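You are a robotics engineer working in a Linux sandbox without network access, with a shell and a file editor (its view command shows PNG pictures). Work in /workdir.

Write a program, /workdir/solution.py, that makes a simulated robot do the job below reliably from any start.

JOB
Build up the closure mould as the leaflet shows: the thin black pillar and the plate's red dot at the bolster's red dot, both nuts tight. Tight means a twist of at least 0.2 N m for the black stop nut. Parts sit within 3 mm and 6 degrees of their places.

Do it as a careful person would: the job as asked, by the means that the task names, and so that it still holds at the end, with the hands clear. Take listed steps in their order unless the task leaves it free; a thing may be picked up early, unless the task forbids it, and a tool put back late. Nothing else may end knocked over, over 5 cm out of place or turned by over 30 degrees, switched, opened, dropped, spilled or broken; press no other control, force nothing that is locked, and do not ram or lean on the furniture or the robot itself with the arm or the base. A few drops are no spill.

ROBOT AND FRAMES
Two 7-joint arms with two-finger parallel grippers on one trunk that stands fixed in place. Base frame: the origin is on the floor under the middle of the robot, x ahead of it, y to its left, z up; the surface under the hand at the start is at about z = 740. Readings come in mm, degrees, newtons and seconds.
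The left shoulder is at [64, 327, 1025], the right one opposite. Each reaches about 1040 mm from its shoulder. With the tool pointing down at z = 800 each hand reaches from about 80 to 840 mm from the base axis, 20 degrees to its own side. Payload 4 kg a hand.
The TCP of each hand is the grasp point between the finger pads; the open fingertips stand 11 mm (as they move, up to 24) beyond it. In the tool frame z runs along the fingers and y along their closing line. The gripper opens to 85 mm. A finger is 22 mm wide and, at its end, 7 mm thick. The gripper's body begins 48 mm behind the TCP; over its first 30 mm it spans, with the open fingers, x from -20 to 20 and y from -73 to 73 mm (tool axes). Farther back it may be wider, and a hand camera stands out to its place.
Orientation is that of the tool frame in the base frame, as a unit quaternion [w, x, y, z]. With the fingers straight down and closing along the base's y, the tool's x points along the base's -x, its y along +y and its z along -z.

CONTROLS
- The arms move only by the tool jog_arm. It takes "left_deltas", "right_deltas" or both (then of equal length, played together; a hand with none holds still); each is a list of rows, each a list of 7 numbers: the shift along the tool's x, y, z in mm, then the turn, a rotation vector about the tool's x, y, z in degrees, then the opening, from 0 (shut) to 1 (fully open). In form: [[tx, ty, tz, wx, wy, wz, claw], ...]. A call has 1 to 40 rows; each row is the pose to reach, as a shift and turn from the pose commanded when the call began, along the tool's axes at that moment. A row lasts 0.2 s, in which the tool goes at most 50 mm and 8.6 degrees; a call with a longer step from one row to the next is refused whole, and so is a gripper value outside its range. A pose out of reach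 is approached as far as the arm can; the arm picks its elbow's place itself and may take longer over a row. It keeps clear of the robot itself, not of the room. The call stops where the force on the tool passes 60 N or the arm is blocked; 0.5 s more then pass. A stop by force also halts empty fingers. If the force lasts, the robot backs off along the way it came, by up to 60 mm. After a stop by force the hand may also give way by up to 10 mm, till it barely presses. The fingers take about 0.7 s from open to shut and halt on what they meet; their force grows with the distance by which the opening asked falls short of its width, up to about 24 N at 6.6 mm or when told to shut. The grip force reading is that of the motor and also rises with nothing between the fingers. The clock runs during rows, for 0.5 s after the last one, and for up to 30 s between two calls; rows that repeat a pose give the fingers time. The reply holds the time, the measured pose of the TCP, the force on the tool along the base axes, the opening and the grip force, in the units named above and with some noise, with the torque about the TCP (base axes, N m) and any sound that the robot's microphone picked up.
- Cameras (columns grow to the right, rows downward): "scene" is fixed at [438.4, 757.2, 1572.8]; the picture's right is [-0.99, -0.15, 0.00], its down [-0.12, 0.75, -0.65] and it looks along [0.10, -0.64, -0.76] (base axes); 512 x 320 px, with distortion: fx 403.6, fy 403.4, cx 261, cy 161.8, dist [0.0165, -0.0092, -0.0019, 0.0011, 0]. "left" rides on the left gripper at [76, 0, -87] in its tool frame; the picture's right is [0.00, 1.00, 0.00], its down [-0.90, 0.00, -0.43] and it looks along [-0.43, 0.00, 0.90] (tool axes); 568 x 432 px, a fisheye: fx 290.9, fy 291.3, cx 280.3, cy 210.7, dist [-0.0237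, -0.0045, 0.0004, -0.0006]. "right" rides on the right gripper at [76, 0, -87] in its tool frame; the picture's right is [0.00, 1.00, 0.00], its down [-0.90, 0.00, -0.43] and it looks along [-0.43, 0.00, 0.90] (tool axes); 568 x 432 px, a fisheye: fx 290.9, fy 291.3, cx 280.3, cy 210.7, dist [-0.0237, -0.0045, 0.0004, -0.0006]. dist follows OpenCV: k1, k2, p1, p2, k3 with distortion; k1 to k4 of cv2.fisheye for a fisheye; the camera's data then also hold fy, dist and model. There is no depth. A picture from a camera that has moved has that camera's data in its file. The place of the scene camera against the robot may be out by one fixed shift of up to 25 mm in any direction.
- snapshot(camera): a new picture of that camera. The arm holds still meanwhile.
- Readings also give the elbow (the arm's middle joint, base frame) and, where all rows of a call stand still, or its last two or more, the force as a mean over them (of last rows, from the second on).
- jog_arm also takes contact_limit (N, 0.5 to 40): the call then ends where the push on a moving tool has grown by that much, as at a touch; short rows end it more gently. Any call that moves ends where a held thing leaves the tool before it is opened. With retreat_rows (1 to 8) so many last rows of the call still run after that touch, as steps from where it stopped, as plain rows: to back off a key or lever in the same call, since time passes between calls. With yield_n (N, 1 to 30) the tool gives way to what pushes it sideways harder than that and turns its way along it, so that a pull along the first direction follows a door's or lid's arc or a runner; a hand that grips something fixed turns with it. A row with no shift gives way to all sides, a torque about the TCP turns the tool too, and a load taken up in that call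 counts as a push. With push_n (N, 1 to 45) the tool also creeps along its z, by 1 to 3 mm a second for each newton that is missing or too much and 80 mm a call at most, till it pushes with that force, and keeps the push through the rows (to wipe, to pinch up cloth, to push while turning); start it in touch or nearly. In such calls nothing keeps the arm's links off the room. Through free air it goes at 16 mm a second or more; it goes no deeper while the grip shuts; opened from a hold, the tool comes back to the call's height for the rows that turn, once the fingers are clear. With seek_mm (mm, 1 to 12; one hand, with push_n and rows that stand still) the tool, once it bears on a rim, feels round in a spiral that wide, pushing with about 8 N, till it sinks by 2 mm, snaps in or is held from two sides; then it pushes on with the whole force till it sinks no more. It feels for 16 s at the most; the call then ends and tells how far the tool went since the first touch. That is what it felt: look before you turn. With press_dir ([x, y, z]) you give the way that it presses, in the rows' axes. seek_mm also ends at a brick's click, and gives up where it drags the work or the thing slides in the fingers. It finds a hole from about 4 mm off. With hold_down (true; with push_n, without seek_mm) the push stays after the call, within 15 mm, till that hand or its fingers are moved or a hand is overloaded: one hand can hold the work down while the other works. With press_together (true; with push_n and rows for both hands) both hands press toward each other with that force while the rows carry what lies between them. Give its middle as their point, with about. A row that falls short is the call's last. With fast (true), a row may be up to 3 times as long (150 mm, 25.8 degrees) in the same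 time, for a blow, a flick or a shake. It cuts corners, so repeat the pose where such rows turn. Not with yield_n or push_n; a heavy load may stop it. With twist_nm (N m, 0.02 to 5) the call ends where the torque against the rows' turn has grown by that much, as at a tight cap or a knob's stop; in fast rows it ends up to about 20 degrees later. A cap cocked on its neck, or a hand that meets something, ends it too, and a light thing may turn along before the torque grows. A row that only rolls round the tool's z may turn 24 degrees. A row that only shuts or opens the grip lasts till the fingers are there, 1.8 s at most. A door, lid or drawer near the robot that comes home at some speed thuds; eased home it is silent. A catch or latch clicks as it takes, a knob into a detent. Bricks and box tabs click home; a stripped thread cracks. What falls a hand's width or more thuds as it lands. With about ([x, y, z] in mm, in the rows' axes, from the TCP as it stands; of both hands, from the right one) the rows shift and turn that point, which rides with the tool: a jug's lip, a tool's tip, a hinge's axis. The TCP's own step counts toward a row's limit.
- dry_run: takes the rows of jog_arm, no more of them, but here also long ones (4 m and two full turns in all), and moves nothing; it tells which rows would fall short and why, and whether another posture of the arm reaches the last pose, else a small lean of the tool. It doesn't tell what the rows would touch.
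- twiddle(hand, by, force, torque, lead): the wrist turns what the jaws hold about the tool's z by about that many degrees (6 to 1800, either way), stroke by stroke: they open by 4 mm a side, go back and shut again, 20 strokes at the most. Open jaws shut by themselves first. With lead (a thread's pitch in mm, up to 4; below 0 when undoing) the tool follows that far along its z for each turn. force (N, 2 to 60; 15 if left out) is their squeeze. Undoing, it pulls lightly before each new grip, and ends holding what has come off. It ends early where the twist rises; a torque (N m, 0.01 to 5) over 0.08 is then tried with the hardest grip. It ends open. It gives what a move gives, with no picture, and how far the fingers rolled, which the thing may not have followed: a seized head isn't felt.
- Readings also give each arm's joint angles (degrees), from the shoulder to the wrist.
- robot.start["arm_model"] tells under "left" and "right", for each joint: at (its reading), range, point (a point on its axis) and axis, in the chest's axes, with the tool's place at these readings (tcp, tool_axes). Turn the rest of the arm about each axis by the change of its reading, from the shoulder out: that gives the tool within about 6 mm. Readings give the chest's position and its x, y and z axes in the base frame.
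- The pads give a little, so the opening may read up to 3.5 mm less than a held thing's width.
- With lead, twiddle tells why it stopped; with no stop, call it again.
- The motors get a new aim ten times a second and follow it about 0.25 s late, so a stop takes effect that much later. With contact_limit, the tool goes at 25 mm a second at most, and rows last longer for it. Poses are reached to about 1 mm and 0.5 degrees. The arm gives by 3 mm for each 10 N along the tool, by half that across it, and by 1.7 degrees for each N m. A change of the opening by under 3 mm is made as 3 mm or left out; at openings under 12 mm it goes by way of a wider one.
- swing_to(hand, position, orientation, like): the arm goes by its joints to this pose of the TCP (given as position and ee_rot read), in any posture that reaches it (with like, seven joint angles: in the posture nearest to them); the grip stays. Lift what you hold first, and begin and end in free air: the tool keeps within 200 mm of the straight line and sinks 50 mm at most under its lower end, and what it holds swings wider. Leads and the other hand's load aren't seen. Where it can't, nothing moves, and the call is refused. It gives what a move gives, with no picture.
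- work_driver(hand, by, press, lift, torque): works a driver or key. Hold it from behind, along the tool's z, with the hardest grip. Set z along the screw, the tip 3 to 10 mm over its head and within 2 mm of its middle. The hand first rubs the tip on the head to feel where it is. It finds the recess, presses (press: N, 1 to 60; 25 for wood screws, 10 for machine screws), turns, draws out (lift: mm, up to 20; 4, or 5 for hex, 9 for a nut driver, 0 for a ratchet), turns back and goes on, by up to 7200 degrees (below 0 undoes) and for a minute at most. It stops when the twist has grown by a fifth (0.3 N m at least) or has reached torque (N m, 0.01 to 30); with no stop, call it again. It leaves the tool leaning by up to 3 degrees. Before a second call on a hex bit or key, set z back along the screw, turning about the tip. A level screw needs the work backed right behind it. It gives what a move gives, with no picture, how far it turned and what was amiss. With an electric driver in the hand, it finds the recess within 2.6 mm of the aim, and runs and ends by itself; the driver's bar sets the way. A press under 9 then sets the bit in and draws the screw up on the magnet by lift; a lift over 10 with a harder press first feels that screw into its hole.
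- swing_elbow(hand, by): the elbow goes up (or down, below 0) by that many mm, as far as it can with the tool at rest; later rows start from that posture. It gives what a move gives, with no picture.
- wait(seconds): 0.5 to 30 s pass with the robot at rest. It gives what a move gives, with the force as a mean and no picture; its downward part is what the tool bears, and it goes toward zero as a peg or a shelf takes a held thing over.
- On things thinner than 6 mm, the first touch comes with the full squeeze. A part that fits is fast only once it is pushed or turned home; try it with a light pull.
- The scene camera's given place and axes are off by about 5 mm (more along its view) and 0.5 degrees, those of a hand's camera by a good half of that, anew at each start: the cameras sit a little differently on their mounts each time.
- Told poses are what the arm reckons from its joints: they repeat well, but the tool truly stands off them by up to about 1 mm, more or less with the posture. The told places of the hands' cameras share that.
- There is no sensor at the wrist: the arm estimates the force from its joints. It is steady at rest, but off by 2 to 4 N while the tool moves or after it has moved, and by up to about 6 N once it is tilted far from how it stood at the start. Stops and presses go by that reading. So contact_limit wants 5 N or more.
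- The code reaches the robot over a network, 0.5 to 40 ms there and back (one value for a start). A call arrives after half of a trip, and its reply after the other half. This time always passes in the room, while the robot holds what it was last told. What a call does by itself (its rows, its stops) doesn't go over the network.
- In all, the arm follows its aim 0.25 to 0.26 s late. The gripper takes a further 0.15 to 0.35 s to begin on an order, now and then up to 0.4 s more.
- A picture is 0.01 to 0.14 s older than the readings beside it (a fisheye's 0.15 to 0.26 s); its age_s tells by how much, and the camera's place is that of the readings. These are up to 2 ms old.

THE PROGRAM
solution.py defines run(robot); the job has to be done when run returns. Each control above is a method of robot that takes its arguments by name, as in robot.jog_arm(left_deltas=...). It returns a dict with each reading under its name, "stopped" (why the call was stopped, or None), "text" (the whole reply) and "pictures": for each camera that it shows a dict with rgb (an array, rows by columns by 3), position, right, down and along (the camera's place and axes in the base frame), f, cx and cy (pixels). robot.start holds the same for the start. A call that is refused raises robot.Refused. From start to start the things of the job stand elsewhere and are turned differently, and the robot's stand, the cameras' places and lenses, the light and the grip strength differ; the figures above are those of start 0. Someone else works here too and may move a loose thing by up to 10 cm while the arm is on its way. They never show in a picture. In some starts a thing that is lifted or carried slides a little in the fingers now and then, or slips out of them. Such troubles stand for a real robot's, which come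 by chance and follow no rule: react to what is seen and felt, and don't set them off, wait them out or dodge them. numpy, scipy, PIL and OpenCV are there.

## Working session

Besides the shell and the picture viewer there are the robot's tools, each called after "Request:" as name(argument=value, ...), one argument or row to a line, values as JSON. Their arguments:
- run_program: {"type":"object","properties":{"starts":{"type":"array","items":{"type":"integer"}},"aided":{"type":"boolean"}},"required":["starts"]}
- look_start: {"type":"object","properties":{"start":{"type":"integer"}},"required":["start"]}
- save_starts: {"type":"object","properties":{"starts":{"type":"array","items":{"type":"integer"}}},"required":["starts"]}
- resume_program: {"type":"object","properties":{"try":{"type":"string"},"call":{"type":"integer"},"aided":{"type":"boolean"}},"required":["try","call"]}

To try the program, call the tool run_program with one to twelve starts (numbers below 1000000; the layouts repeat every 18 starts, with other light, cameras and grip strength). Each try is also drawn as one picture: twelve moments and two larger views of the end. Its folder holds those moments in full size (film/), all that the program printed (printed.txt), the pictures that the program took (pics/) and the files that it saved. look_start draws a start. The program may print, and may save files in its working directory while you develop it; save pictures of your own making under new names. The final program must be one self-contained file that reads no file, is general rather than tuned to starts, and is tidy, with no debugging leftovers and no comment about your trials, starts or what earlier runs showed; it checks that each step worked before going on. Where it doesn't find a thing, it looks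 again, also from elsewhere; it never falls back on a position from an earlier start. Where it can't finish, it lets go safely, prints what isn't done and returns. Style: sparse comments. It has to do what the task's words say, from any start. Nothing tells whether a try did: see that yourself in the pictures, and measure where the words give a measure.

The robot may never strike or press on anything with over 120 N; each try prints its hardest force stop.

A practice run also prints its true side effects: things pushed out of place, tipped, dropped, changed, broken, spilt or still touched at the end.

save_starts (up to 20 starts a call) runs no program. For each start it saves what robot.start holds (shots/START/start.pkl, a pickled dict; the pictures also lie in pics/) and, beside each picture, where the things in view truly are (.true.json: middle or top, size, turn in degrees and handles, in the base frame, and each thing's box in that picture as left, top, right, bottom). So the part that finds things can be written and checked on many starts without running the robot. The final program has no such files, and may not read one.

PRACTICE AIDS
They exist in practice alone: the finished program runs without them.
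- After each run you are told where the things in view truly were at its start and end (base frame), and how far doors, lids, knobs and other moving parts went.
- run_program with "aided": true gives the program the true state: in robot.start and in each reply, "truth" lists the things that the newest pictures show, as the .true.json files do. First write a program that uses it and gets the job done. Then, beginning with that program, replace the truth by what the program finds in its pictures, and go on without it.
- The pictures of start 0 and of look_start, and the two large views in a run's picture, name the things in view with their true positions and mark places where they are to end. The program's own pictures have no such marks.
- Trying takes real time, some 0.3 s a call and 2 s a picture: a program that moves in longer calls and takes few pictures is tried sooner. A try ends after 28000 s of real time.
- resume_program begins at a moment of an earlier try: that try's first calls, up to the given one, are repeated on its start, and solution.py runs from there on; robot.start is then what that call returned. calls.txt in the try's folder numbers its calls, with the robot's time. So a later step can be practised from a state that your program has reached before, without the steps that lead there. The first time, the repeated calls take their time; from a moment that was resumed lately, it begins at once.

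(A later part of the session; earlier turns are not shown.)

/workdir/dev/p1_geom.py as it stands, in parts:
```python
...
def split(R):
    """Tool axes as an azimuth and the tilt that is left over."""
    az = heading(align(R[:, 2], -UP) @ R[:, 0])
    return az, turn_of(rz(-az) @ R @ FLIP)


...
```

Request:
run_program(
  starts=[120,121,122,123,124,125,126,127,128,129,130,131],
)

```text
start 120: the program ran to its end; ended at 1187 s after 409 calls; force stops 0; side effects: none; picture: runs/021_start120/film.png
truly, at the start (base frame, mm): thin black pillar middle [633.0, 302.0, 787.0], turned -77.0 degrees; die spring middle [527.0, -93.0, 752.0], turned -79.0 degrees; guide pillar middle [645.0, 252.0, 787.0], turned -77.0 degrees; die spring middle [448.0, 122.0, 752.0], turned -77.0 degrees; guide pillar middle [609.0, 403.0, 787.0], turned -77.0 degrees; die spring middle [451.0, -256.0, 752.0], turned 54.0 degrees; guide pillar middle [621.0, 353.0, 787.0], turned -77.0 degrees; die spring middle [458.0, -89.0, 752.0], turned -48.0 degrees; mould core middle [656.0, 490.0, 776.0], turned 2.0 degrees; stripper ring middle [702.0, 31.0, 748.0], turned -104.0 degrees; mould core middle [678.0, 168.0, 776.0], turned 145.0 degrees; stripper ring middle [533.0, -169.0, 748.0], turned 140.0 degrees; mould core middle [783.0, 311.0, 776.0], turned -155.0 degrees; stripper ring middle [478.0, 54.0, 748.0], turned -39.0 degrees; mould core middle [467.0, 171.0, 776.0], turned -88.0 degrees; stripper ring middle [512.0, -257.0, 748.0], turned -132.0 degrees
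truly, at the end (base frame, mm): thin black pillar middle [544.0, 146.0, 809.0], turned -92.0 degrees; guide pillar middle [544.0, -6.0, 808.0], turned -91.0 degrees; die spring middle [544.0, -6.0, 804.0], turned -78.0 degrees; guide pillar middle [636.0, -6.0, 808.0], turned -107.0 degrees; die spring middle [637.0, -7.0, 804.0], turned 69.0 degrees; guide pillar middle [636.0, 146.0, 809.0], turned -107.0 degrees; mould core middle [617.0, 103.0, 812.0], turned 1.0 degrees; stripper ring middle [563.0, 37.0, 827.0], turned -74.0 degrees; mould core middle [617.0, 37.0, 812.0], turned 90.0 degrees; stripper ring middle [617.0, 103.0, 827.0], turned -160.0 degrees; mould core middle [563.0, 37.0, 812.0], turned -179.0 degrees; stripper ring middle [618.0, 37.0, 827.0], turned -84.0 degrees; mould core middle [563.0, 103.0, 812.0], turned -90.0 degrees; stripper ring middle [564.0, 103.0, 827.0], turned -161.0 degrees; stripper plate middle [590.0, 70.0, 838.0], turned -90.0 degrees; black stop nut middle [590.0, -10.0, 843.0], turned 75.0 degrees
Looking again: the core does not show in its place.
Looking again: the thin pillar is not where it was.
The mould is built up and both nuts are tight.

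start 121: the program ran to its end; ended at 1086 s after 351 calls; force stops 0; side effects: none; picture: runs/021_start121/film.png
truly, at the start (base frame, mm): thin black pillar middle [618.0, 145.0, 787.0], turned -79.0 degrees; die spring middle [505.0, -275.0, 752.0], turned 153.0 degrees; guide pillar middle [628.0, 94.0, 787.0], turned -79.0 degrees; die spring middle [528.0, -360.0, 752.0], turned -178.0 degrees; guide pillar middle [599.0, 247.0, 787.0], turned -79.0 degrees; die spring middle [460.0, -406.0, 752.0], turned -54.0 degrees; guide pillar middle [609.0, 196.0, 787.0], turned -79.0 degrees; die spring middle [674.0, -511.0, 752.0], turned -89.0 degrees; mould core middle [681.0, 354.0, 776.0], turned 112.0 degrees; stripper ring middle [454.0, -98.0, 748.0], turned 15.0 degrees; mould core middle [468.0, 32.0, 776.0], turned 157.0 degrees; stripper ring middle [451.0, -490.0, 748.0], turned -120.0 degrees; mould core middle [507.0, 147.0, 776.0], turned -19.0 degrees; stripper ring middle [702.0, -41.0, 748.0], turned -48.0 degrees; mould core middle [707.0, 238.0, 776.0], turned -87.0 degrees; stripper ring middle [597.0, -576.0, 748.0], turned -113.0 degrees
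truly, at the end (base frame, mm): thin black pillar middle [544.0, -4.0, 809.0], turned -95.0 degrees; die spring middle [637.0, -156.0, 804.0], turned 108.0 degrees; guide pillar middle [636.0, -156.0, 809.0], turned -95.0 degrees; die spring middle [637.0, -4.0, 804.0], turned -133.0 degrees; guide pillar middle [544.0, -156.0, 809.0], turned -109.0 degrees; die spring middle [545.0, -156.0, 804.0], turned 6.0 degrees; guide pillar middle [636.0, -4.0, 809.0], turned -94.0 degrees; die spring middle [544.0, -5.0, 804.0], turned -119.0 degrees; mould core middle [563.0, -47.0, 812.0], turned 91.0 degrees; stripper ring middle [618.0, -47.0, 827.0], turned 15.0 degrees; mould core middle [617.0, -113.0, 812.0], turned -180.0 degrees; stripper ring middle [617.0, -112.0, 827.0], turned -121.0 degrees; mould core middle [563.0, -113.0, 812.0], turned 0.0 degrees; stripper ring middle [564.0, -113.0, 827.0], turned -33.0 degrees; mould core middle [617.0, -47.0, 812.0], turned -90.0 degrees; stripper ring middle [564.0, -47.0, 827.0], turned -98.0 degrees
The mould is built up and both nuts are tight.

start 122: the program ran to its end; ended at 1162 s after 355 calls; force stops 0; side effects: none; picture: runs/021_start122/film.png
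truly, at the start (base frame, mm): thin black pillar middle [664.0, 186.0, 787.0], turned -99.0 degrees; die spring middle [689.0, -90.0, 752.0], turned -24.0 degrees; guide pillar middle [656.0, 134.0, 787.0], turned -99.0 degrees; die spring middle [459.0, -138.0, 752.0], turned 35.0 degrees; guide pillar middle [679.0, 289.0, 787.0], turned -99.0 degrees; die spring middle [418.0, -26.0, 752.0], turned 78.0 degrees; guide pillar middle [671.0, 237.0, 787.0], turned -99.0 degrees; die spring middle [437.0, -295.0, 752.0], turned 113.0 degrees; mould core middle [460.0, 92.0, 776.0], turned 0.0 degrees; stripper ring middle [447.0, -379.0, 748.0], turned 145.0 degrees; mould core middle [542.0, 240.0, 776.0], turned -59.0 degrees; stripper ring middle [533.0, -501.0, 748.0], turned -22.0 degrees; mould core middle [591.0, 371.0, 776.0], turned -13.0 degrees; stripper ring middle [538.0, -263.0, 748.0], turned 141.0 degrees; mould core middle [686.0, 382.0, 776.0], turned 40.0 degrees; stripper ring middle [425.0, -205.0, 748.0], turned 4.0 degrees
truly, at the end (base frame, mm): thin black pillar middle [494.0, 96.0, 808.0], turned -114.0 degrees; die spring middle [586.0, -56.0, 804.0], turned -84.0 degrees; guide pillar middle [586.0, 96.0, 808.0], turned -114.0 degrees; die spring middle [495.0, 95.0, 804.0], turned 35.0 degrees; guide pillar middle [586.0, -56.0, 808.0], turned -128.0 degrees; guide pillar middle [494.0, -56.0, 808.0], turned -114.0 degrees; die spring middle [495.0, -55.0, 804.0], turned 157.0 degrees; mould core middle [513.0, -13.0, 812.0], turned -2.0 degrees; stripper ring middle [513.0, -13.0, 827.0], turned 175.0 degrees; mould core middle [567.0, 53.0, 812.0], turned -90.0 degrees; stripper ring middle [513.0, 52.0, 827.0], turned -22.0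 degrees; mould core middle [567.0, -13.0, 812.0], turned -91.0 degrees; stripper ring middle [567.0, 53.0, 827.0], turned 156.0 degrees; mould core middle [513.0, 53.0, 812.0], turned 0.0 degrees; stripper ring middle [567.0, -13.0, 827.0], turned 34.0 degrees; stripper plate middle [540.0, 20.0, 838.0], turned -90.0 degrees
The mould is built up and both nuts are tight.

start 123: the program ran to its end; ended at 1078 s after 368 calls; force stops 0; side effects: none; picture: runs/021_start123/film.png
truly, at the start (base frame, mm): thin black pillar middle [768.0, 268.0, 787.0], turned -85.0 degrees; die spring middle [846.0, -57.0, 752.0], turned 114.0 degrees; guide pillar middle [772.0, 216.0, 787.0], turned -85.0 degrees; die spring middle [558.0, -132.0, 752.0], turned -45.0 degrees; guide pillar middle [759.0, 372.0, 787.0], turned -85.0 degrees; die spring middle [634.0, -127.0, 752.0], turned -114.0 degrees; guide pillar middle [763.0, 320.0, 787.0], turned -85.0 degrees; die spring middle [551.0, -185.0, 752.0], turned -55.0 degrees; mould core middle [644.0, 447.0, 776.0], turned -7.0 degrees; stripper ring middle [625.0, -190.0, 748.0], turned -100.0 degrees; mould core middle [577.0, -19.0, 776.0], turned 12.0 degrees; stripper ring middle [585.0, -468.0, 748.0], turned 53.0 degrees; mould core middle [583.0, 43.0, 776.0], turned -155.0 degrees; stripper ring middle [649.0, -276.0, 748.0], turned -36.0 degrees; mould core middle [649.0, 212.0, 776.0], turned 103.0 degrees; stripper ring middle [586.0, -313.0, 748.0], turned 14.0 degrees
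truly, at the end (base frame, mm): thin black pillar middle [644.0, 96.0, 808.0], turned -100.0 degrees; die spring middle [644.0, -55.0, 804.0], turned 159.0 degrees; guide pillar middle [736.0, -56.0, 808.0], turned -85.0 degrees; die spring middle [644.0, 95.0, 804.0], turned -45.0 degrees; guide pillar middle [736.0, 96.0, 808.0], turned -101.0 degrees; die spring middle [736.0, -56.0, 804.0], turned -129.0 degrees; guide pillar middle [644.0, -56.0, 808.0], turned -115.0 degrees; mould core middle [663.0, -13.0, 812.0], turned -90.0 degrees; stripper ring middle [718.0, 52.0, 827.0], turned -40.0 degrees; mould core middle [717.0, 53.0, 812.0], turned 0.0 degrees; stripper ring middle [717.0, -13.0, 827.0], turned 128.0 degrees; mould core middle [717.0, -13.0, 812.0], turned -180.0 degrees; stripper ring middle [664.0, 53.0, 827.0], turned -96.0 degrees; mould core middle [663.0, 53.0, 812.0], turned 90.0 degrees; stripper ring middle [664.0, -13.0, 827.0], turned 74.0 degrees; stripper plate middle [691.0, 20.0, 838.0], turned -90.0 degrees
The mould is built up and both nuts are tight.

start 124: the program ran to its end; ended at 1330 s after 418 calls; force stops 0; side effects: none; picture: runs/021_start124/film.png
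truly, at the start (base frame, mm): thin black pillar middle [654.0, 171.0, 787.0], turned -106.0 degrees; die spring middle [659.0, -213.0, 752.0], turned -173.0 degrees; guide pillar middle [639.0, 121.0, 787.0], turned -106.0 degrees; die spring middle [677.0, -297.0, 752.0], turned 17.0 degrees; guide pillar middle [683.0, 271.0, 787.0], turned -106.0 degrees; die spring middle [562.0, -282.0, 752.0], turned 82.0 degrees; guide pillar middle [669.0, 221.0, 787.0], turned -106.0 degrees; die spring middle [441.0, -370.0, 752.0], turned -61.0 degrees; mould core middle [556.0, 214.0, 776.0], turned 43.0 degrees; stripper ring middle [459.0, -35.0, 748.0], turned 84.0 degrees; mould core middle [844.0, 125.0, 776.0], turned -178.0 degrees; stripper ring middle [497.0, -138.0, 748.0], turned 21.0 degrees; mould core middle [435.0, -108.0, 776.0], turned 127.0 degrees; stripper ring middle [426.0, -177.0, 748.0], turned -6.0 degrees; mould core middle [581.0, 369.0, 776.0], turned -155.0 degrees; stripper ring middle [468.0, -513.0, 748.0], turned 161.0 degrees
truly, at the end (base frame, mm): thin black pillar middle [544.0, -4.0, 808.0], turned -121.0 degrees; die spring middle [636.0, -156.0, 804.0], turned -159.0 degrees; guide pillar middle [636.0, -4.0, 808.0], turned -122.0 degrees; die spring middle [636.0, -4.0, 804.0], turned 61.0 degrees; guide pillar middle [544.0, -156.0, 808.0], turned -151.0 degrees; die spring middle [544.0, -5.0, 804.0], turned 37.0 degrees; guide pillar middle [636.0, -156.0, 808.0], turned -94.0 degrees; die spring middle [544.0, -156.0, 804.0], turned -16.0 degrees; mould core middle [617.0, -47.0, 812.0], turned 0.0 degrees; stripper ring middle [563.0, -47.0, 827.0], turned 99.0 degrees; mould core middle [563.0, -113.0, 812.0],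 turned 90.0 degrees; stripper ring middle [617.0, -113.0, 827.0], turned 6.0 degrees; mould core middle [617.0, -113.0, 812.0], turned 91.0 degrees; stripper ring middle [617.0, -47.0, 827.0], turned -6.0 degrees; mould core middle [563.0, -47.0, 812.0], turned -179.0 degrees; stripper ring middle [563.0, -113.0, 827.0], turned 172.0 degrees
Looking again: the ring slipped out of the fingers.
The mould is built up and both nuts are tight.

start 125: the program ran to its end; ended at 1195 s after 412 calls; force stops 0; side effects: none; picture: runs/021_start125/film.png
truly, at the start (base frame, mm): thin black pillar middle [675.0, 189.0, 787.0], turned -93.0 degrees; die spring middle [566.0, -365.0, 752.0], turned -44.0 degrees; guide pillar middle [672.0, 137.0, 787.0], turned -93.0 degrees; die spring middle [563.0, -437.0, 752.0], turned 102.0 degrees; guide pillar middle [681.0, 293.0, 787.0], turned -93.0 degrees; die spring middle [519.0, -130.0, 752.0], turned -7.0 degrees; guide pillar middle [678.0, 241.0, 787.0], turned -93.0 degrees; die spring middle [485.0, -350.0, 752.0], turned -134.0 degrees; mould core middle [610.0, 261.0, 776.0], turned 114.0 degrees; stripper ring middle [491.0, -191.0, 748.0], turned 147.0 degrees; mould core middle [580.0, 370.0, 776.0], turned -65.0 degrees; stripper ring middle [505.0, -62.0, 748.0], turned 110.0 degrees; mould core middle [525.0, 184.0, 776.0], turned 39.0 degrees; stripper ring middle [894.0, -259.0, 748.0], turned 155.0 degrees; mould core middle [699.0, 376.0, 776.0], turned 34.0 degrees; stripper ring middle [544.0, -272.0, 748.0], turned 47.0 degrees
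truly, at the end (base frame, mm): thin black pillar middle [594.0, -4.0, 809.0], turned -111.0 degrees; die spring middle [686.0, -157.0, 804.0], turned -90.0 degrees; guide pillar middle [594.0, -156.0, 809.0], turned -108.0 degrees; die spring middle [687.0, -4.0, 804.0], turned 117.0 degrees; guide pillar middle [686.0, -4.0, 808.0], turned -123.0 degrees; die spring middle [595.0, -6.0, 804.0], turned -9.0 degrees; guide pillar middle [686.0, -156.0, 809.0], turned -79.0 degrees; die spring middle [594.0, -156.0, 804.0], turned -82.0 degrees; mould core middle [613.0, -113.0, 812.0], turned 89.0 degrees; stripper ring middle [668.0, -113.0, 827.0], turned 101.0 degrees; mould core middle [667.0, -113.0, 812.0], turned 179.0 degrees; stripper ring middle [668.0, -47.0, 827.0], turned 139.0 degrees; mould core middle [667.0, -47.0, 812.0], turned 1.0 degrees; stripper ring middle [614.0, -113.0, 827.0], turned -175.0 degrees; mould core middle [613.0, -47.0, 812.0], turned 1.0 degrees; stripper ring middle [614.0, -47.0, 827.0], turned 22.0 degrees
Looking again: the fingers did not close on the spring.
Looking again: the ring slipped out of the fingers.
The mould is built up and both nuts are tight.

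start 126: the program ran to its end; ended at 1322 s after 373 calls; force stops 0; side effects: none; picture: runs/021_start126/film.png
truly, at the start (base frame, mm): thin black pillar middle [724.0, 302.0, 787.0], turned -77.0 degrees; die spring middle [546.0, -18.0, 752.0], turned -125.0 degrees; guide pillar middle [736.0, 252.0, 787.0], turned -77.0 degrees; die spring middle [680.0, -108.0, 752.0], turned -93.0 degrees; guide pillar middle [700.0, 404.0, 787.0], turned -77.0 degrees; die spring middle [541.0, -183.0, 752.0], turned -7.0 degrees; guide pillar middle [712.0, 353.0, 787.0], turned -77.0 degrees; die spring middle [502.0, -135.0, 752.0], turned 88.0 degrees; mould core middle [517.0, 424.0, 776.0], turned -164.0 degrees; stripper ring middle [470.0, -53.0, 748.0], turned -132.0 degrees; mould core middle [493.0, 120.0, 776.0], turned 88.0 degrees; stripper ring middle [583.0, -104.0, 748.0], turned 17.0 degrees; mould core middle [631.0, 244.0, 776.0], turned -170.0 degrees; stripper ring middle [606.0, -168.0, 748.0], turned -112.0 degrees; mould core middle [730.0, 37.0, 776.0], turned -62.0 degrees; stripper ring middle [603.0, -359.0, 748.0], turned 4.0 degrees
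truly, at the end (base frame, mm): thin black pillar middle [594.0, 146.0, 809.0], turned -92.0 degrees; guide pillar middle [594.0, -6.0, 808.0], turned -107.0 degrees; die spring middle [686.0, -6.0, 804.0], turned -48.0 degrees; guide pillar middle [686.0, 146.0, 808.0], turned -107.0 degrees; die spring middle [595.0, -6.0, 804.0], turned 15.0 degrees; guide pillar middle [686.0, -6.0, 808.0], turned -107.0 degrees; die spring middle [595.0, 146.0, 804.0], turned 83.0 degrees; mould core middle [667.0, 37.0, 812.0], turned -179.0 degrees; stripper ring middle [614.0, 102.0, 827.0], turned -102.0 degrees; mould core middle [667.0, 103.0, 812.0], turned 90.0 degrees; stripper ring middle [667.0, 103.0, 827.0], turned 80.0 degrees; mould core middle [613.0, 103.0, 812.0], turned -180.0 degrees; stripper ring middle [668.0, 37.0, 827.0], turned -97.0 degrees; mould core middle [613.0, 37.0, 812.0], turned -89.0 degrees; stripper ring middle [614.0, 37.0, 827.0], turned 34.0 degrees; stripper plate middle [641.0, 70.0, 838.0], turned -90.0 degrees
Looking again: the fingers did not close on the spring.
The mould is built up and both nuts are tight.

start 127: the program ran to its end; ended at 1221 s after 379 calls; force stops 0; side effects: none; picture: runs/021_start127/film.png
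truly, at the start (base frame, mm): thin black pillar middle [744.0, 259.0, 787.0], turned -78.0 degrees; die spring middle [572.0, -420.0, 752.0], turned 5.0 degrees; guide pillar middle [755.0, 209.0, 787.0], turned -78.0 degrees; die spring middle [581.0, -261.0, 752.0], turned -122.0 degrees; guide pillar middle [721.0, 361.0, 787.0], turned -78.0 degrees; die spring middle [684.0, -514.0, 752.0], turned 136.0 degrees; guide pillar middle [733.0, 310.0, 787.0], turned -78.0 degrees; die spring middle [537.0, -187.0, 752.0], turned -108.0 degrees; mould core middle [526.0, 301.0, 776.0], turned 89.0 degrees; stripper ring middle [511.0, -113.0, 748.0], turned -79.0 degrees; mould core middle [596.0, 161.0, 776.0], turned -14.0 degrees; stripper ring middle [501.0, -394.0, 748.0], turned 124.0 degrees; mould core middle [544.0, 130.0, 776.0], turned -92.0 degrees; stripper ring middle [735.0, -92.0, 748.0], turned 127.0 degrees; mould core middle [531.0, 9.0, 776.0], turned 120.0 degrees; stripper ring middle [584.0, -364.0, 748.0], turned -84.0 degrees
truly, at the end (base frame, mm): thin black pillar middle [594.0, 46.0, 808.0], turned -108.0 degrees; die spring middle [594.0, -106.0, 804.0], turned 95.0 degrees; guide pillar middle [686.0, -106.0, 808.0], turned -63.0 degrees; die spring middle [686.0, -106.0, 804.0], turned 177.0 degrees; guide pillar middle [686.0, 46.0, 808.0], turned -107.0 degrees; die spring middle [596.0, 45.0, 804.0], turned 106.0 degrees; guide pillar middle [594.0, -106.0, 808.0], turned -107.0 degrees; mould core middle [613.0, -63.0, 812.0], turned 90.0 degrees; stripper ring middle [668.0, 3.0, 827.0], turned -20.0 degrees; mould core middle [667.0, 3.0, 812.0], turned 0.0 degrees; stripper ring middle [668.0, -63.0, 827.0], turned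 125.0 degrees; mould core middle [613.0, 3.0, 812.0], turned -89.0 degrees; stripper ring middle [613.0, -63.0, 827.0], turned 158.0 degrees; mould core middle [667.0, -63.0, 812.0], turned 90.0 degrees; stripper ring middle [613.0, 3.0, 827.0], turned -98.0 degrees; stripper plate middle [641.0, -30.0, 838.0], turned -90.0 degrees
The mould is built up and both nuts are tight.

start 128: the program ran to its end; ended at 1115 s after 377 calls; force stops 0; side effects: none; picture: runs/021_start128/film.png
truly, at the start (base frame, mm): thin black pillar middle [736.0, 275.0, 787.0], turned -82.0 degrees; die spring middle [552.0, -23.0, 752.0], turned 164.0 degrees; guide pillar middle [743.0, 224.0, 787.0], turned -82.0 degrees; die spring middle [595.0, -187.0, 752.0], turned -49.0 degrees; guide pillar middle [722.0, 378.0, 787.0], turned -82.0 degrees; die spring middle [969.0, -234.0, 752.0], turned -19.0 degrees; guide pillar middle [729.0, 327.0, 787.0], turned -82.0 degrees; die spring middle [675.0, -466.0, 752.0], turned -11.0 degrees; mould core middle [573.0, 441.0, 776.0], turned 17.0 degrees; stripper ring middle [623.0, -320.0, 748.0], turned 129.0 degrees; mould core middle [635.0, 163.0, 776.0], turned -142.0 degrees; stripper ring middle [618.0, -402.0, 748.0], turned 49.0 degrees; mould core middle [804.0, 53.0, 776.0], turned 165.0 degrees; stripper ring middle [643.0, -252.0, 748.0], turned -127.0 degrees; mould core middle [604.0, 20.0, 776.0], turned 40.0 degrees; stripper ring middle [578.0, -240.0, 748.0], turned -92.0 degrees
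truly, at the end (base frame, mm): thin black pillar middle [644.0, 46.0, 808.0], turned -112.0 degrees; die spring middle [645.0, 44.0, 804.0], turned 149.0 degrees; guide pillar middle [736.0, -106.0, 808.0], turned -67.0 degrees; guide pillar middle [736.0, 46.0, 809.0], turned -112.0 degrees; die spring middle [644.0, -106.0, 804.0], turned 41.0 degrees; guide pillar middle [644.0, -106.0, 808.0], turned -112.0 degrees; die spring middle [737.0, -106.0, 804.0], turned 35.0 degrees; mould core middle [717.0, 3.0, 812.0], turned -90.0 degrees; stripper ring middle [663.0, 3.0, 827.0], turned 114.0 degrees; mould core middle [663.0, 3.0, 812.0], turned -179.0 degrees; stripper ring middle [717.0, -63.0, 827.0], turned 94.0 degrees; mould core middle [663.0, -63.0, 812.0], turned 180.0 degrees; stripper ring middle [718.0, 3.0, 827.0], turned -157.0 degrees; mould core middle [717.0, -63.0, 812.0], turned 90.0 degrees; stripper ring middle [664.0, -62.0, 827.0], turned -77.0 degrees; stripper plate middle [690.0, -30.0, 838.0], turned -90.0 degrees
The mould is built up and both nuts are tight.

start 129: the program ran to its end; ended at 1232 s after 429 calls; force stops 0; side effects: none; picture: runs/021_start129/film.png
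truly, at the start (base frame, mm): thin black pillar middle [654.0, -363.0, 787.0], turned -123.0 degrees; die spring middle [373.0, -449.0, 752.0], turned 162.0 degrees; guide pillar middle [626.0, -407.0, 787.0], turned -123.0 degrees; die spring middle [163.0, -867.0, 752.0], turned 165.0 degrees; guide pillar middle [711.0, -276.0, 787.0], turned -123.0 degrees; die spring middle [173.0, -683.0, 752.0], turned -56.0 degrees; guide pillar middle [682.0, -319.0, 787.0], turned -123.0 degrees; die spring middle [238.0, -632.0, 752.0], turned 100.0 degrees; mould core middle [660.0, -518.0, 776.0], turned 52.0 degrees; stripper ring middle [293.0, -478.0, 748.0], turned -13.0 degrees; mould core middle [588.0, -577.0, 776.0], turned 170.0 degrees; stripper ring middle [108.0, -666.0, 748.0], turned -164.0 degrees; mould core middle [469.0, -377.0, 776.0], turned -80.0 degrees; stripper ring middle [136.0, -738.0, 748.0], turned -34.0 degrees; mould core middle [690.0, -90.0, 776.0], turned 33.0 degrees; stripper ring middle [312.0, -581.0, 748.0], turned 100.0 degrees
truly, at the end (base frame, mm): thin black pillar middle [488.0, -423.0, 809.0], turned -138.0 degrees; die spring middle [381.0, -530.0, 804.0], turned -168.0 degrees; guide pillar middle [446.0, -595.0, 808.0], turned -137.0 degrees; guide pillar middle [381.0, -530.0, 808.0], turned -154.0 degrees; guide pillar middle [553.0, -488.0, 809.0], turned -138.0 degrees; die spring middle [445.0, -596.0, 804.0], turned 86.0 degrees; mould core middle [471.0, -467.0, 812.0], turned 45.0 degrees; stripper ring middle [463.0, -552.0, 827.0], turned -13.0 degrees; mould core middle [509.0, -505.0, 812.0], turned 136.0 degrees; stripper ring middle [510.0, -505.0, 827.0], turned -103.0 degrees; mould core middle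 [463.0, -552.0, 812.0], turned -45.0 degrees; stripper ring middle [472.0, -467.0, 827.0], turned -19.0 degrees; mould core middle [425.0, -513.0, 812.0], turned -45.0 degrees; stripper ring middle [425.0, -514.0, 827.0], turned -155.0 degrees; stripper plate middle [467.0, -510.0, 838.0], turned -135.0 degrees; black stop nut middle [410.0, -566.0, 843.0], turned 53.0 degrees
Looking again: the core slipped out of the fingers.
Looking again: the pillar slipped out of the fingers.
Looking again: the ring slipped out of the fingers.
Looking again: the ring is not where it was.
The mould is built up and both nuts are tight.

start 130: the program ran to its end; ended at 1130 s after 362 calls; force stops 0; side effects: none; picture: runs/021_start130/film.png
truly, at the start (base frame, mm): thin black pillar middle [644.0, 213.0, 787.0], turned -72.0 degrees; die spring middle [684.0, 57.0, 752.0], turned 84.0 degrees; guide pillar middle [660.0, 163.0, 787.0], turned -72.0 degrees; die spring middle [636.0, -57.0, 752.0], turned 98.0 degrees; guide pillar middle [613.0, 312.0, 787.0], turned -72.0 degrees; die spring middle [645.0, -108.0, 752.0], turned 177.0 degrees; guide pillar middle [628.0, 262.0, 787.0], turned -72.0 degrees; die spring middle [488.0, -175.0, 752.0], turned 152.0 degrees; mould core middle [573.0, 383.0, 776.0], turned -154.0 degrees; stripper ring middle [413.0, -30.0, 748.0], turned 116.0 degrees; mould core middle [500.0, 202.0, 776.0], turned -15.0 degrees; stripper ring middle [514.0, -377.0, 748.0], turned 25.0 degrees; mould core middle [400.0, 53.0, 776.0], turned 41.0 degrees; stripper ring middle [577.0, -246.0, 748.0], turned -65.0 degrees; mould core middle [740.0, 402.0, 776.0], turned 103.0 degrees; stripper ring middle [433.0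, -326.0, 748.0], turned -12.0 degrees
truly, at the end (base frame, mm): thin black pillar middle [494.0, 96.0, 808.0], turned -87.0 degrees; guide pillar middle [586.0, 96.0, 808.0], turned -87.0 degrees; die spring middle [495.0, -56.0, 804.0], turned 173.0 degrees; guide pillar middle [586.0, -56.0, 808.0], turned -102.0 degrees; die spring middle [587.0, -57.0, 804.0], turned 162.0 degrees; guide pillar middle [494.0, -56.0, 808.0], turned -103.0 degrees; mould core middle [513.0, 53.0, 812.0], turned -180.0 degrees; stripper ring middle [567.0, -13.0, 827.0], turned 131.0 degrees; mould core middle [567.0, 53.0, 812.0], turned 0.0 degrees; stripper ring middle [568.0, 53.0, 827.0], turned 54.0 degrees; mould core middle [513.0, -13.0, 812.0], turned 0.0 degrees; stripper ring middle [514.0, 53.0, 827.0], turned -96.0 degrees; mould core middle [567.0, -13.0, 812.0], turned 89.0 degrees; stripper ring middle [514.0, -13.0, 827.0], turned 18.0 degrees; stripper plate middle [540.0, 20.0, 838.0], turned -90.0 degrees; black stop nut middle [540.0, -60.0, 843.0], turned 65.0 degrees
Looking again: the core slipped out of the fingers.
The mould is built up and both nuts are tight.

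start 131: the program ran to its end; ended at 1437 s after 401 calls; force stops 0; side effects: none; picture: runs/021_start131/film.png
truly, at the start (base frame, mm): thin black pillar middle [669.0, 187.0, 787.0], turned -92.0 degrees; die spring middle [677.0, -92.0, 752.0], turned 88.0 degrees; guide pillar middle [668.0, 135.0, 787.0], turned -92.0 degrees; die spring middle [504.0, -199.0, 752.0], turned -78.0 degrees; guide pillar middle [672.0, 291.0, 787.0], turned -92.0 degrees; die spring middle [371.0, -153.0, 752.0], turned -128.0 degrees; guide pillar middle [670.0, 239.0, 787.0], turned -92.0 degrees; die spring middle [655.0, -159.0, 752.0], turned 2.0 degrees; mould core middle [628.0, 372.0, 776.0], turned -174.0 degrees; stripper ring middle [588.0, -223.0, 748.0], turned -72.0 degrees; mould core middle [401.0, 108.0, 776.0], turned 55.0 degrees; stripper ring middle [437.0, -155.0, 748.0], turned 39.0 degrees; mould core middle [557.0, 198.0, 776.0], turned 44.0 degrees; stripper ring middle [424.0, 18.0, 748.0], turned -111.0 degrees; mould core middle [689.0, 31.0, 776.0], turned 167.0 degrees; stripper ring middle [424.0, -243.0, 748.0], turned -33.0 degrees
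truly, at the end (base frame, mm): thin black pillar middle [494.0, 96.0, 808.0], turned -107.0 degrees; guide pillar middle [586.0, 96.0, 808.0], turned -107.0 degrees; guide pillar middle [586.0, -56.0, 808.0], turned -122.0 degrees; guide pillar middle [494.0, -56.0, 808.0], turned -106.0 degrees; die spring middle [586.0, -56.0, 804.0], turned -58.0 degrees; mould core middle [567.0, 53.0, 812.0], turned -179.0 degrees; stripper ring middle [513.0, 53.0, 827.0], turned -98.0 degrees; mould core middle [567.0, -13.0, 812.0], turned 1.0 degrees; stripper ring middle [567.0, -13.0, 827.0], turned 53.0 degrees; mould core middle [513.0, 53.0, 812.0], turned 0.0 degrees; stripper ring middle [568.0, 53.0, 827.0], turned 128.0 degrees; mould core middle [513.0, -13.0, 812.0], turned -180.0 degrees; stripper ring middle [514.0, -13.0, 827.0], turned 40.0 degrees; stripper plate middle [541.0, 20.0, 838.0], turned -90.0 degrees; black stop nut middle [540.0, -60.0, 843.0], turned 60.0 degrees; black stop nut middle [540.0, 100.0, 843.0], turned -74.0 degrees
Looking again: the fingers did not close on the nut.
Looking again: the nut was held awkwardly.
The mould is built up and both nuts are tight.
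```

```bash
cd /workdir; ls runs/021_start120 runs/021_start120/film; tail -12 runs/021_start120/calls.txt | cut -c1-200; python - <<'E'
import cv2,glob,numpy as np,os
ims=[]
for d in sorted(glob.glob('runs/021_*')):
    f=sorted([f for f in glob.glob(d+'/pics/*.png')],key=lambda f:int(os.path.basename(f).split('_')[0]))[-1]
    im=cv2.imread(f)[40:400,70:500].copy(); cv2.putText(im,d[-3:],(5,25),0,.8,(0,255,255),2); ims.append(im)
cv2.imwrite('v/a.png',np.vstack([np.hstack(ims[k:k+4]) for k in range(0,12,4)]))
E
```

```text
runs/021_start120:
calls.txt
film
film.png
pics
printed.txt
solution.py

runs/021_start120/film:
00_0s.png
01_29s.png
02_78s.png
03_139s.png
04_176s.png
05_251s.png
06_317s.png
07_443s.png
08_555s.png
09_686s.png
10_1066s.png
11_1187s.png
398 994.5 s jog_arm
399 1000.8 s jog_arm
400 1001.8 s jog_arm
401 1002.7 s jog_arm
402 1066.0 s twiddle
403 1071.7 s jog_arm
404 1135.1 s twiddle
405 1140.8 s jog_arm
406 1178.9 s twiddle
407 1180.7 s jog_arm
408 1180.7 s snapshot
409 1187.2 s jog_arm
```

View /workdir/v/a.png

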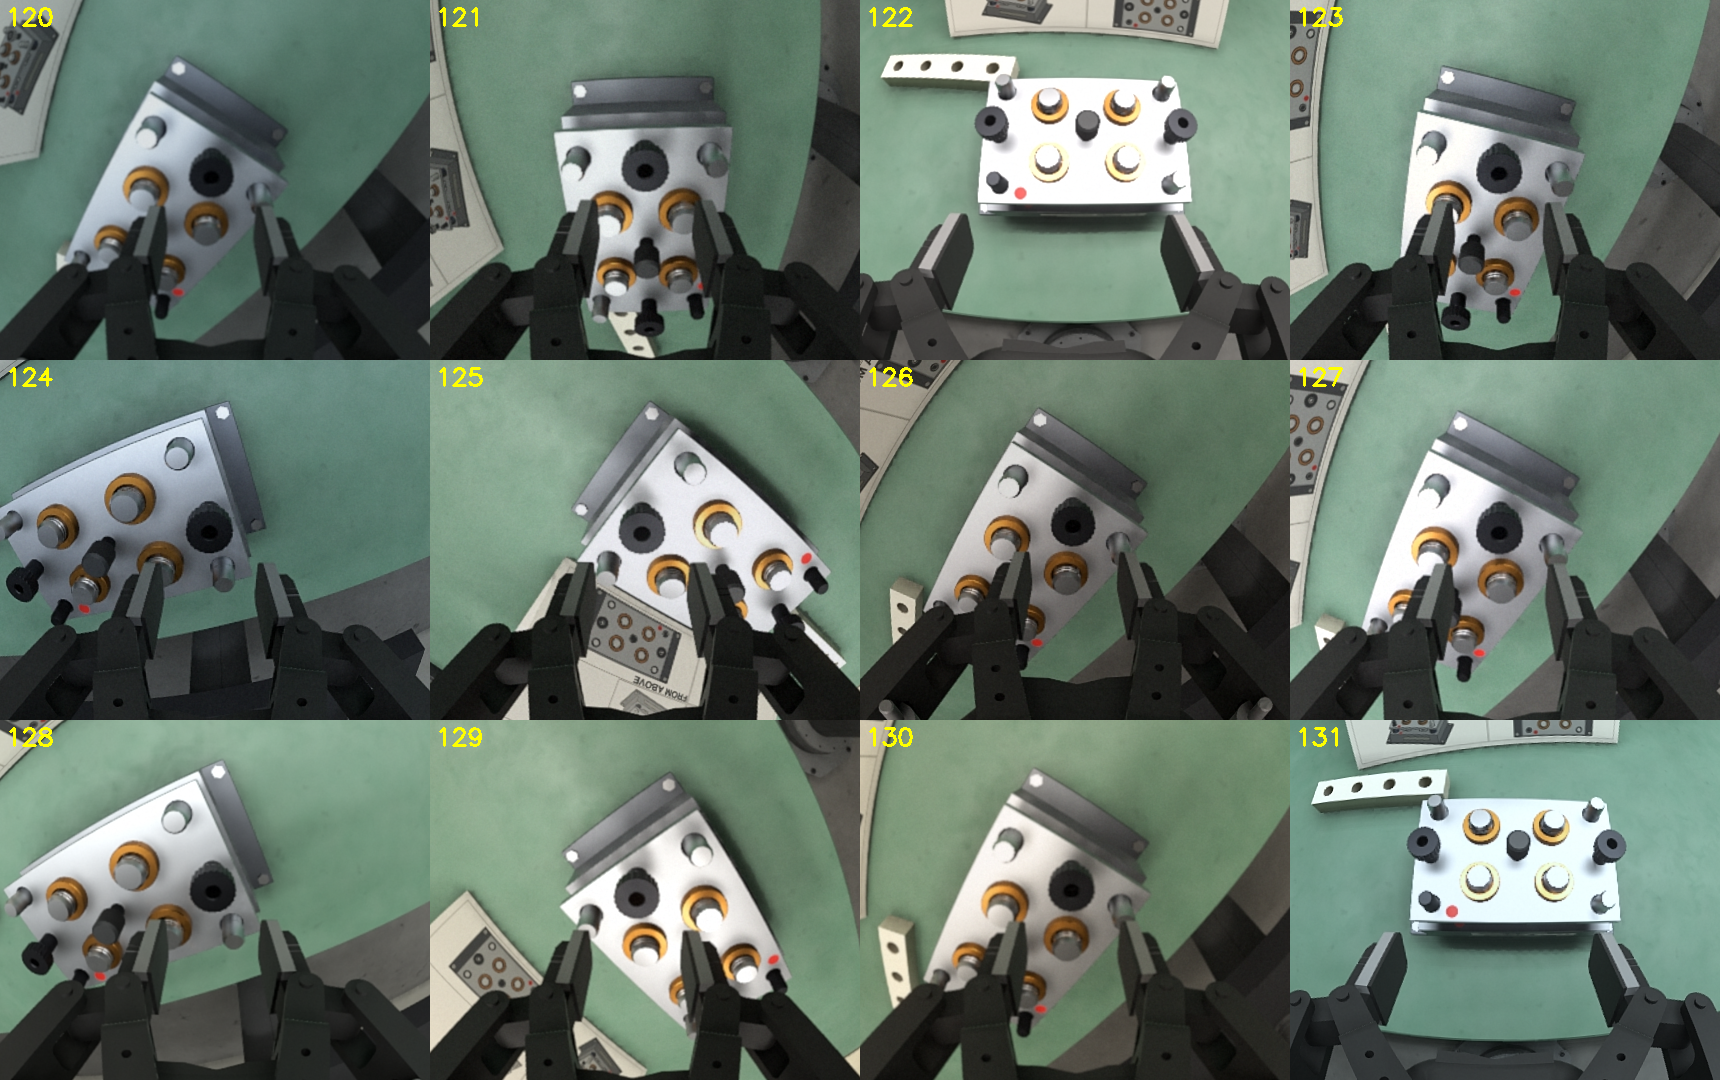

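```bash
cd /workdir; python - <<'E'
import cv2,glob,numpy as np,os
ims=[]
for d in sorted(glob.glob('runs/021_*')):
    im=cv2.imread(sorted(glob.glob(d+'/film/*.png'))[-1]); h,w=im.shape[:2]
    im=cv2.resize(im[int(.2*h):int(.8*h),int(.15*w):int(.75*w)],(560,350),interpolation=cv2.INTER_CUBIC); cv2.putText(im,d[-3:],(5,25),0,.8,(0,255,255),2); ims.append(im)
print(h,w)
cv2.imwrite('v/a.png',np.vstack([np.hstack(ims[k:k+3]) for k in range(0,12,3)]))
E
```

```text
400 640
```

View /workdir/v/a.png

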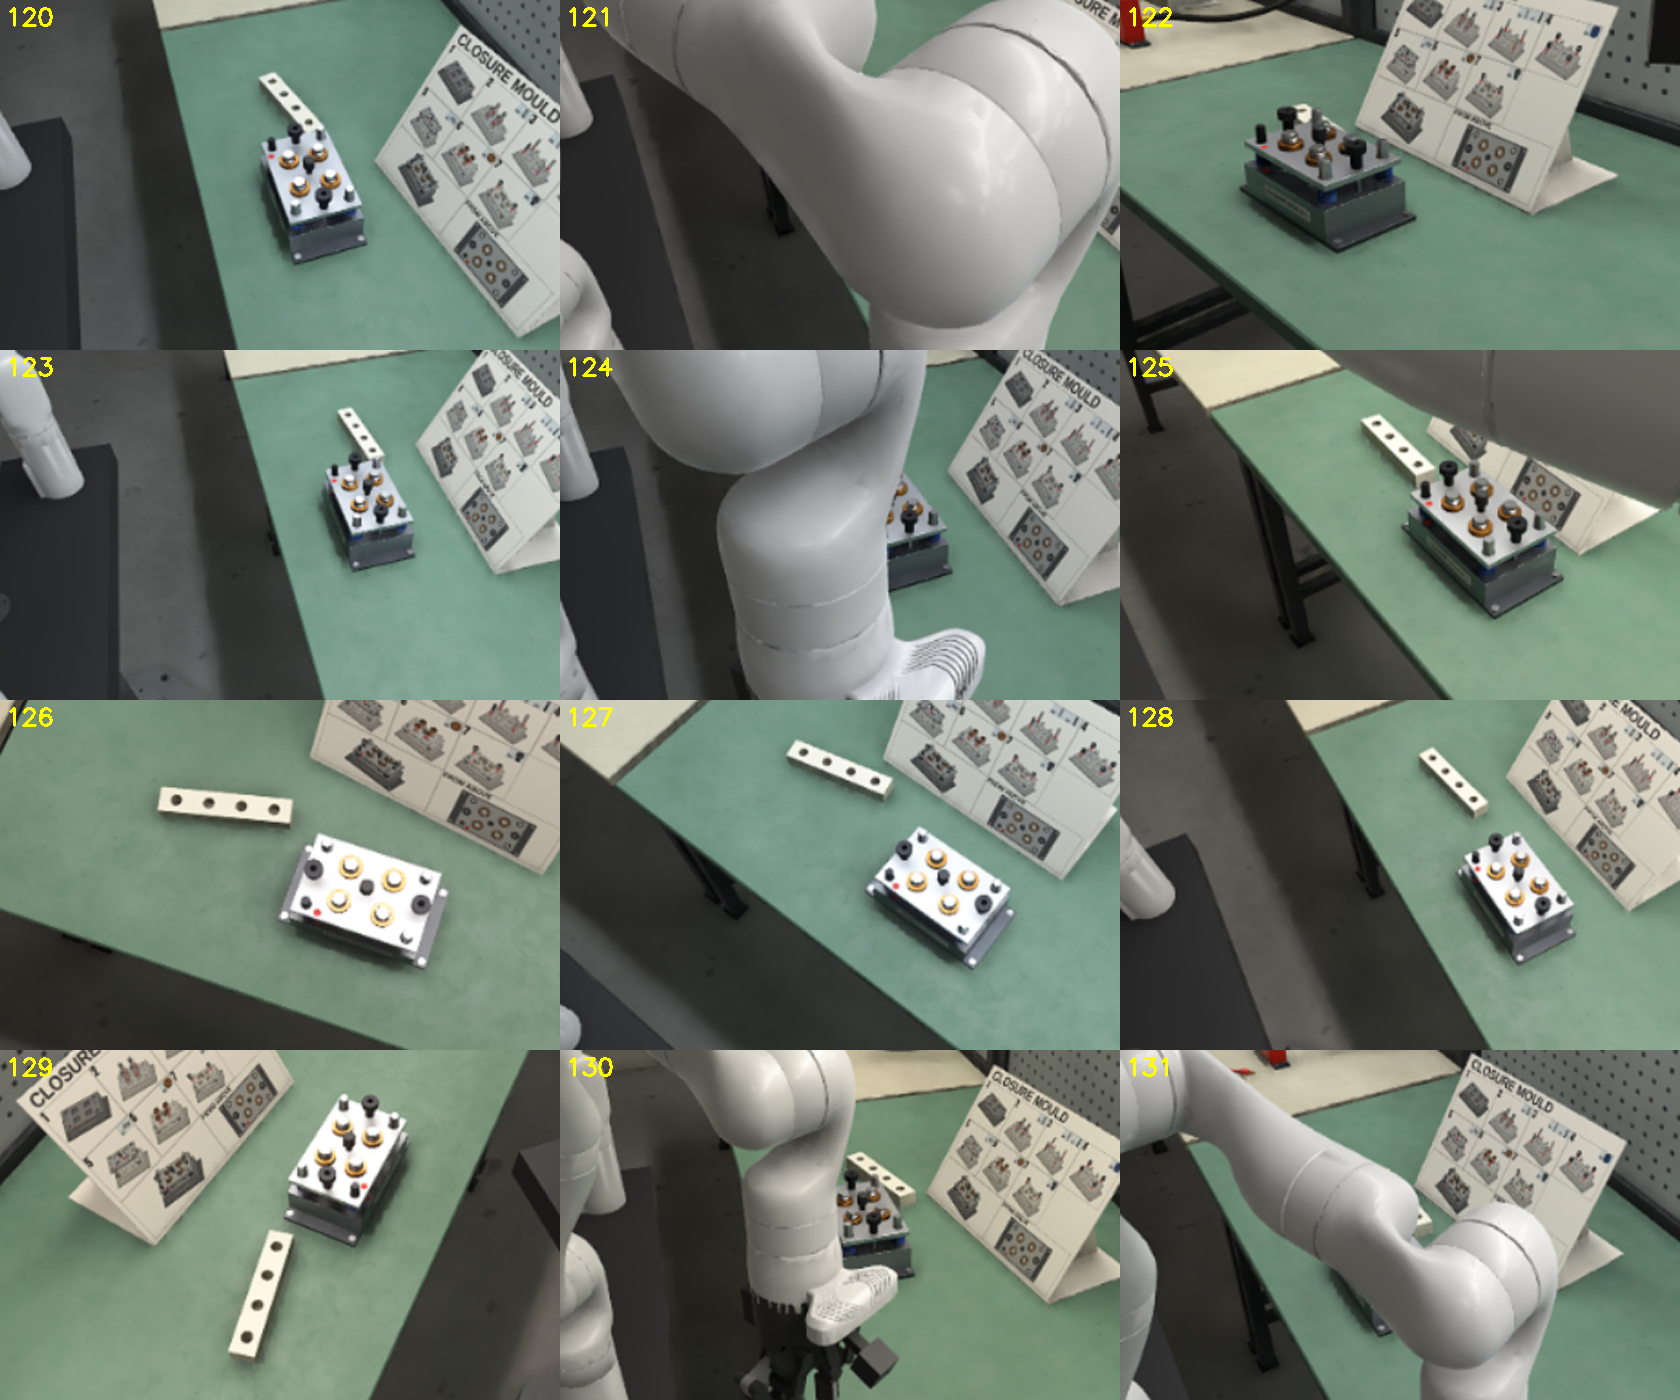

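View /workdir/runs/021_start120/film.png

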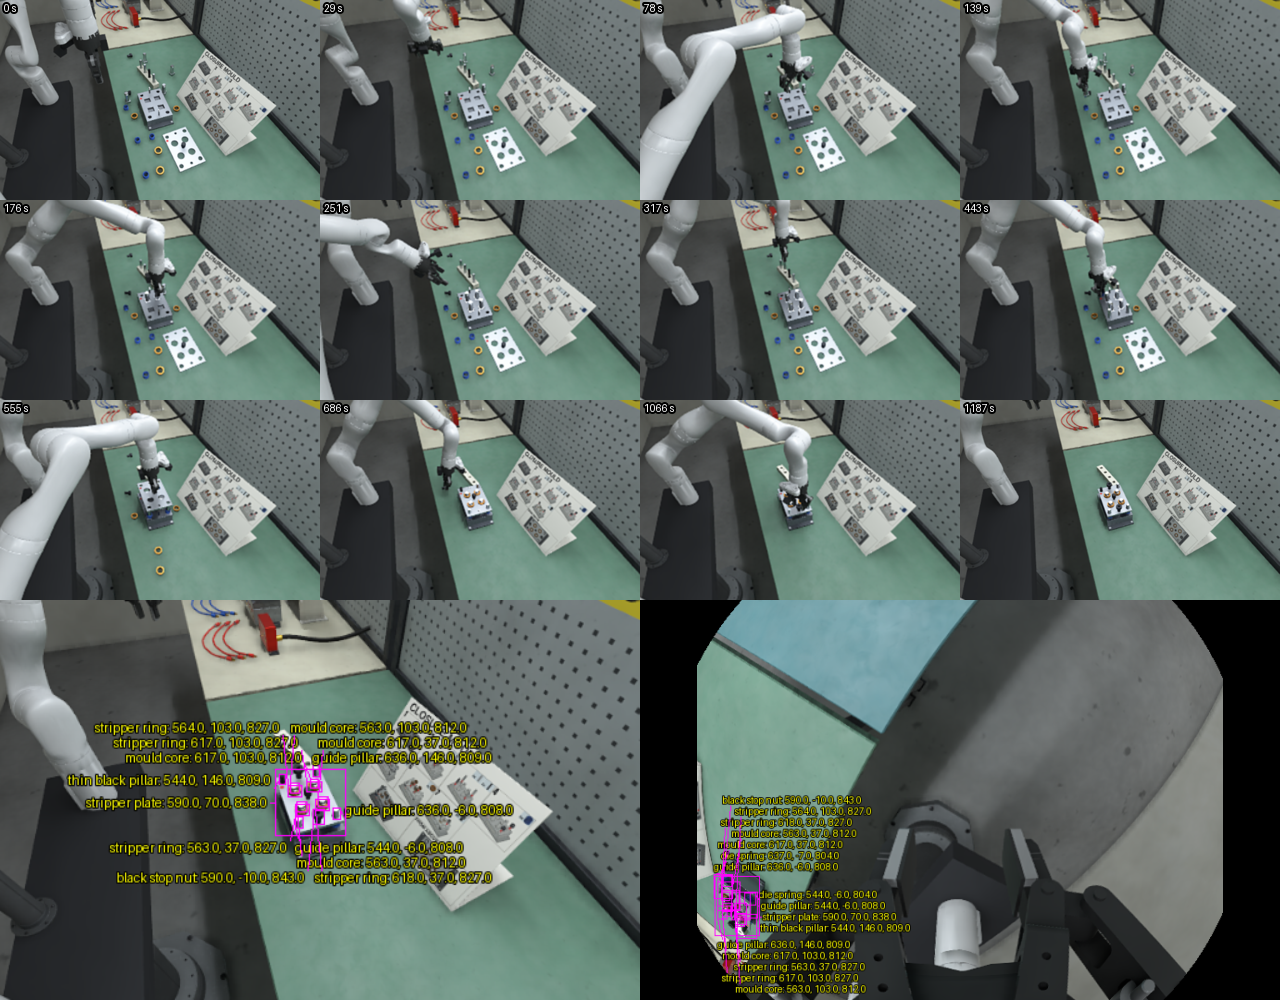

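```bash
cd /workdir; ls runs/021_start120/pics | grep png | tr '\n' ' '; echo; grep snapshot runs/021_start120/calls.txt | tr '\n' ';' | sed 's/ s snapshot//g'; echo; grep snapshot runs/021_start131/calls.txt | tr '\n' ';' | sed 's/ s snapshot//g'; ls runs/021_start131/pics | grep png | tail -40 | tr '\n' ' '
```

```text
000_left.png 000_right.png 000_scene.png 006_left.png 009_left.png 011_left.png 014_left.png 016_left.png 019_left.png 024_right.png 026_right.png 029_right.png 031_right.png 034_right.png 036_right.png 039_right.png 043_left.png 046_left.png 048_left.png 051_left.png 058_left.png 065_left.png 068_left.png 077_left.png 084_left.png 086_left.png 093_left.png 100_left.png 102_left.png 109_left.png 115_left.png 117_left.png 120_left.png 122_left.png 126_right.png 128_right.png 132_left.png 134_left.png 136_left.png 139_left.png 145_left.png 153_left.png 155_left.png 162_left.png 167_left.png 169_left.png 176_left.png 182_left.png 184_left.png 190_left.png 196_left.png 198_left.png 200_left.png 202_left.png 204_left.png 207_left.png 209_left.png 215_left.png 221_left.png 223_left.png 229_left.png 235_left.png 237_left.png 243_left.png 249_left.png 251_left.png 257_left.png 263_left.png 266_right.png 275_right.png 280_right.png 282_right.png 288_right.png 295_right.png 297_right.png 303_right.png 309_right.png 312_left.png 320_left.png 326_left.png 328_left.png 334_left.png 339_left.png 342_left.png 348_left.png 353_left.png 355_left.png 361_left.png 368_left.png 374_left.png 380_left.png 388_left.png 404_left.png 406_left.png 414_left.png 420_left.png 426_left.png 432_left.png 439_left.png 457_left.png 
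4 20.2;6 23.0;8 25.6;10 29.2;12 31.9;14 34.7;17 45.3;19 48.9;21 51.5;23 55.1;25 70.4;27 74.4;29 78.4;32 89.6;34 93.6;36 97.6;38 131.6;44 141.4;50 150.9;52 155.3;60 169.8;66 180.0;68 182.8;74 193.6;80 203.8;82 207.5;88 219.7;93 227.3;95 231.8;97 235.4;99 238.5;102 251.2;104 254.0;107 265.3;109 268.9;111 272.4;113 284.1;119 293.1;126 305.2;128 309.1;134 320.4;139 329.3;141 333.4;147 345.4;152 353.8;154 357.5;160 368.7;165 377.2;167 381.4;169 383.6;171 387.2;173 393.0;175 396.1;177 400.6;183 411.0;188 419.6;190 425.1;196 436.0;201 446.7;203 451.4;209 462.8;214 473.5;216 479.7;222 490.9;227 501.8;230 514.4;238 526.5;243 537.6;245 541.3;251 552.6;257 562.8;259 569.0;265 580.3;270 589.3;273 603.1;281 616.1;286 624.7;288 628.9;294 638.6;299 647.5;301 650.6;307 660.8;312 669.8;314 674.6;320 683.8;326 694.9;332 706.9;338 719.8;345 730.2;359 910.8;361 919.7;368 931.2;374 943.2;380 954.5;386 967.9;392 981.4;408 1180.7;
4 22.5;6 26.1;8 28.9;10 32.6;12 36.2;15 46.8;17 50.4;19 53.2;21 56.8;23 60.4;25 73.4;27 77.4;29 81.4;32 92.6;34 96.6;36 100.6;38 135.6;44 146.3;50 156.1;52 160.8;58 172.5;63 180.0;66 191.7;73 203.3;78 210.8;81 222.0;87 232.8;92 240.3;94 244.1;100 253.4;105 262.2;107 266.2;113 278.3;118 286.7;120 290.6;126 302.3;132 311.8;134 315.7;141 327.3;146 336.3;148 341.5;154 352.4;160 363.6;162 368.1;168 379.8;173 390.4;176 401.0;183 412.3;188 422.8;190 427.0;196 437.0;201 447.7;203 452.3;209 464.7;211 466.6;217 477.0;219 484.3;225 495.4;227 497.1;232 506.0;234 514.8;240 527.2;245 536.3;248 550.1;255 561.1;260 569.9;262 574.0;268 584.8;273 593.5;276 608.0;285 628.6;287 632.2;289 635.8;291 641.6;293 661.4;299 676.5;305 688.3;307 691.9;309 695.5;311 701.3;314 729.0;320 743.7;322 745.6;329 766.0;335 776.2;350 1004.3;352 1011.1;358 1025.2;360 1026.9;366 1040.8;372 1052.1;391 1403.8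;393 1409.2;396 1420.6;398 1424.2;400 1427.4;256_right.png 262_right.png 264_right.png 269_right.png 272_right.png 278_right.png 283_right.png 287_left.png 294_left.png 299_left.png 302_left.png 308_left.png 313_left.png 317_right.png 326_left.png 328_left.png 330_left.png 333_left.png 335_left.png 342_left.png 348_left.png 350_left.png 352_left.png 354_left.png 358_right.png 364_right.png 366_right.png 374_left.png 380_left.png 398_left.png 400_left.png 406_left.png 408_left.png 414_left.png 420_left.png 444_left.png 446_left.png 449_right.png 451_right.png 453_right.png 
```

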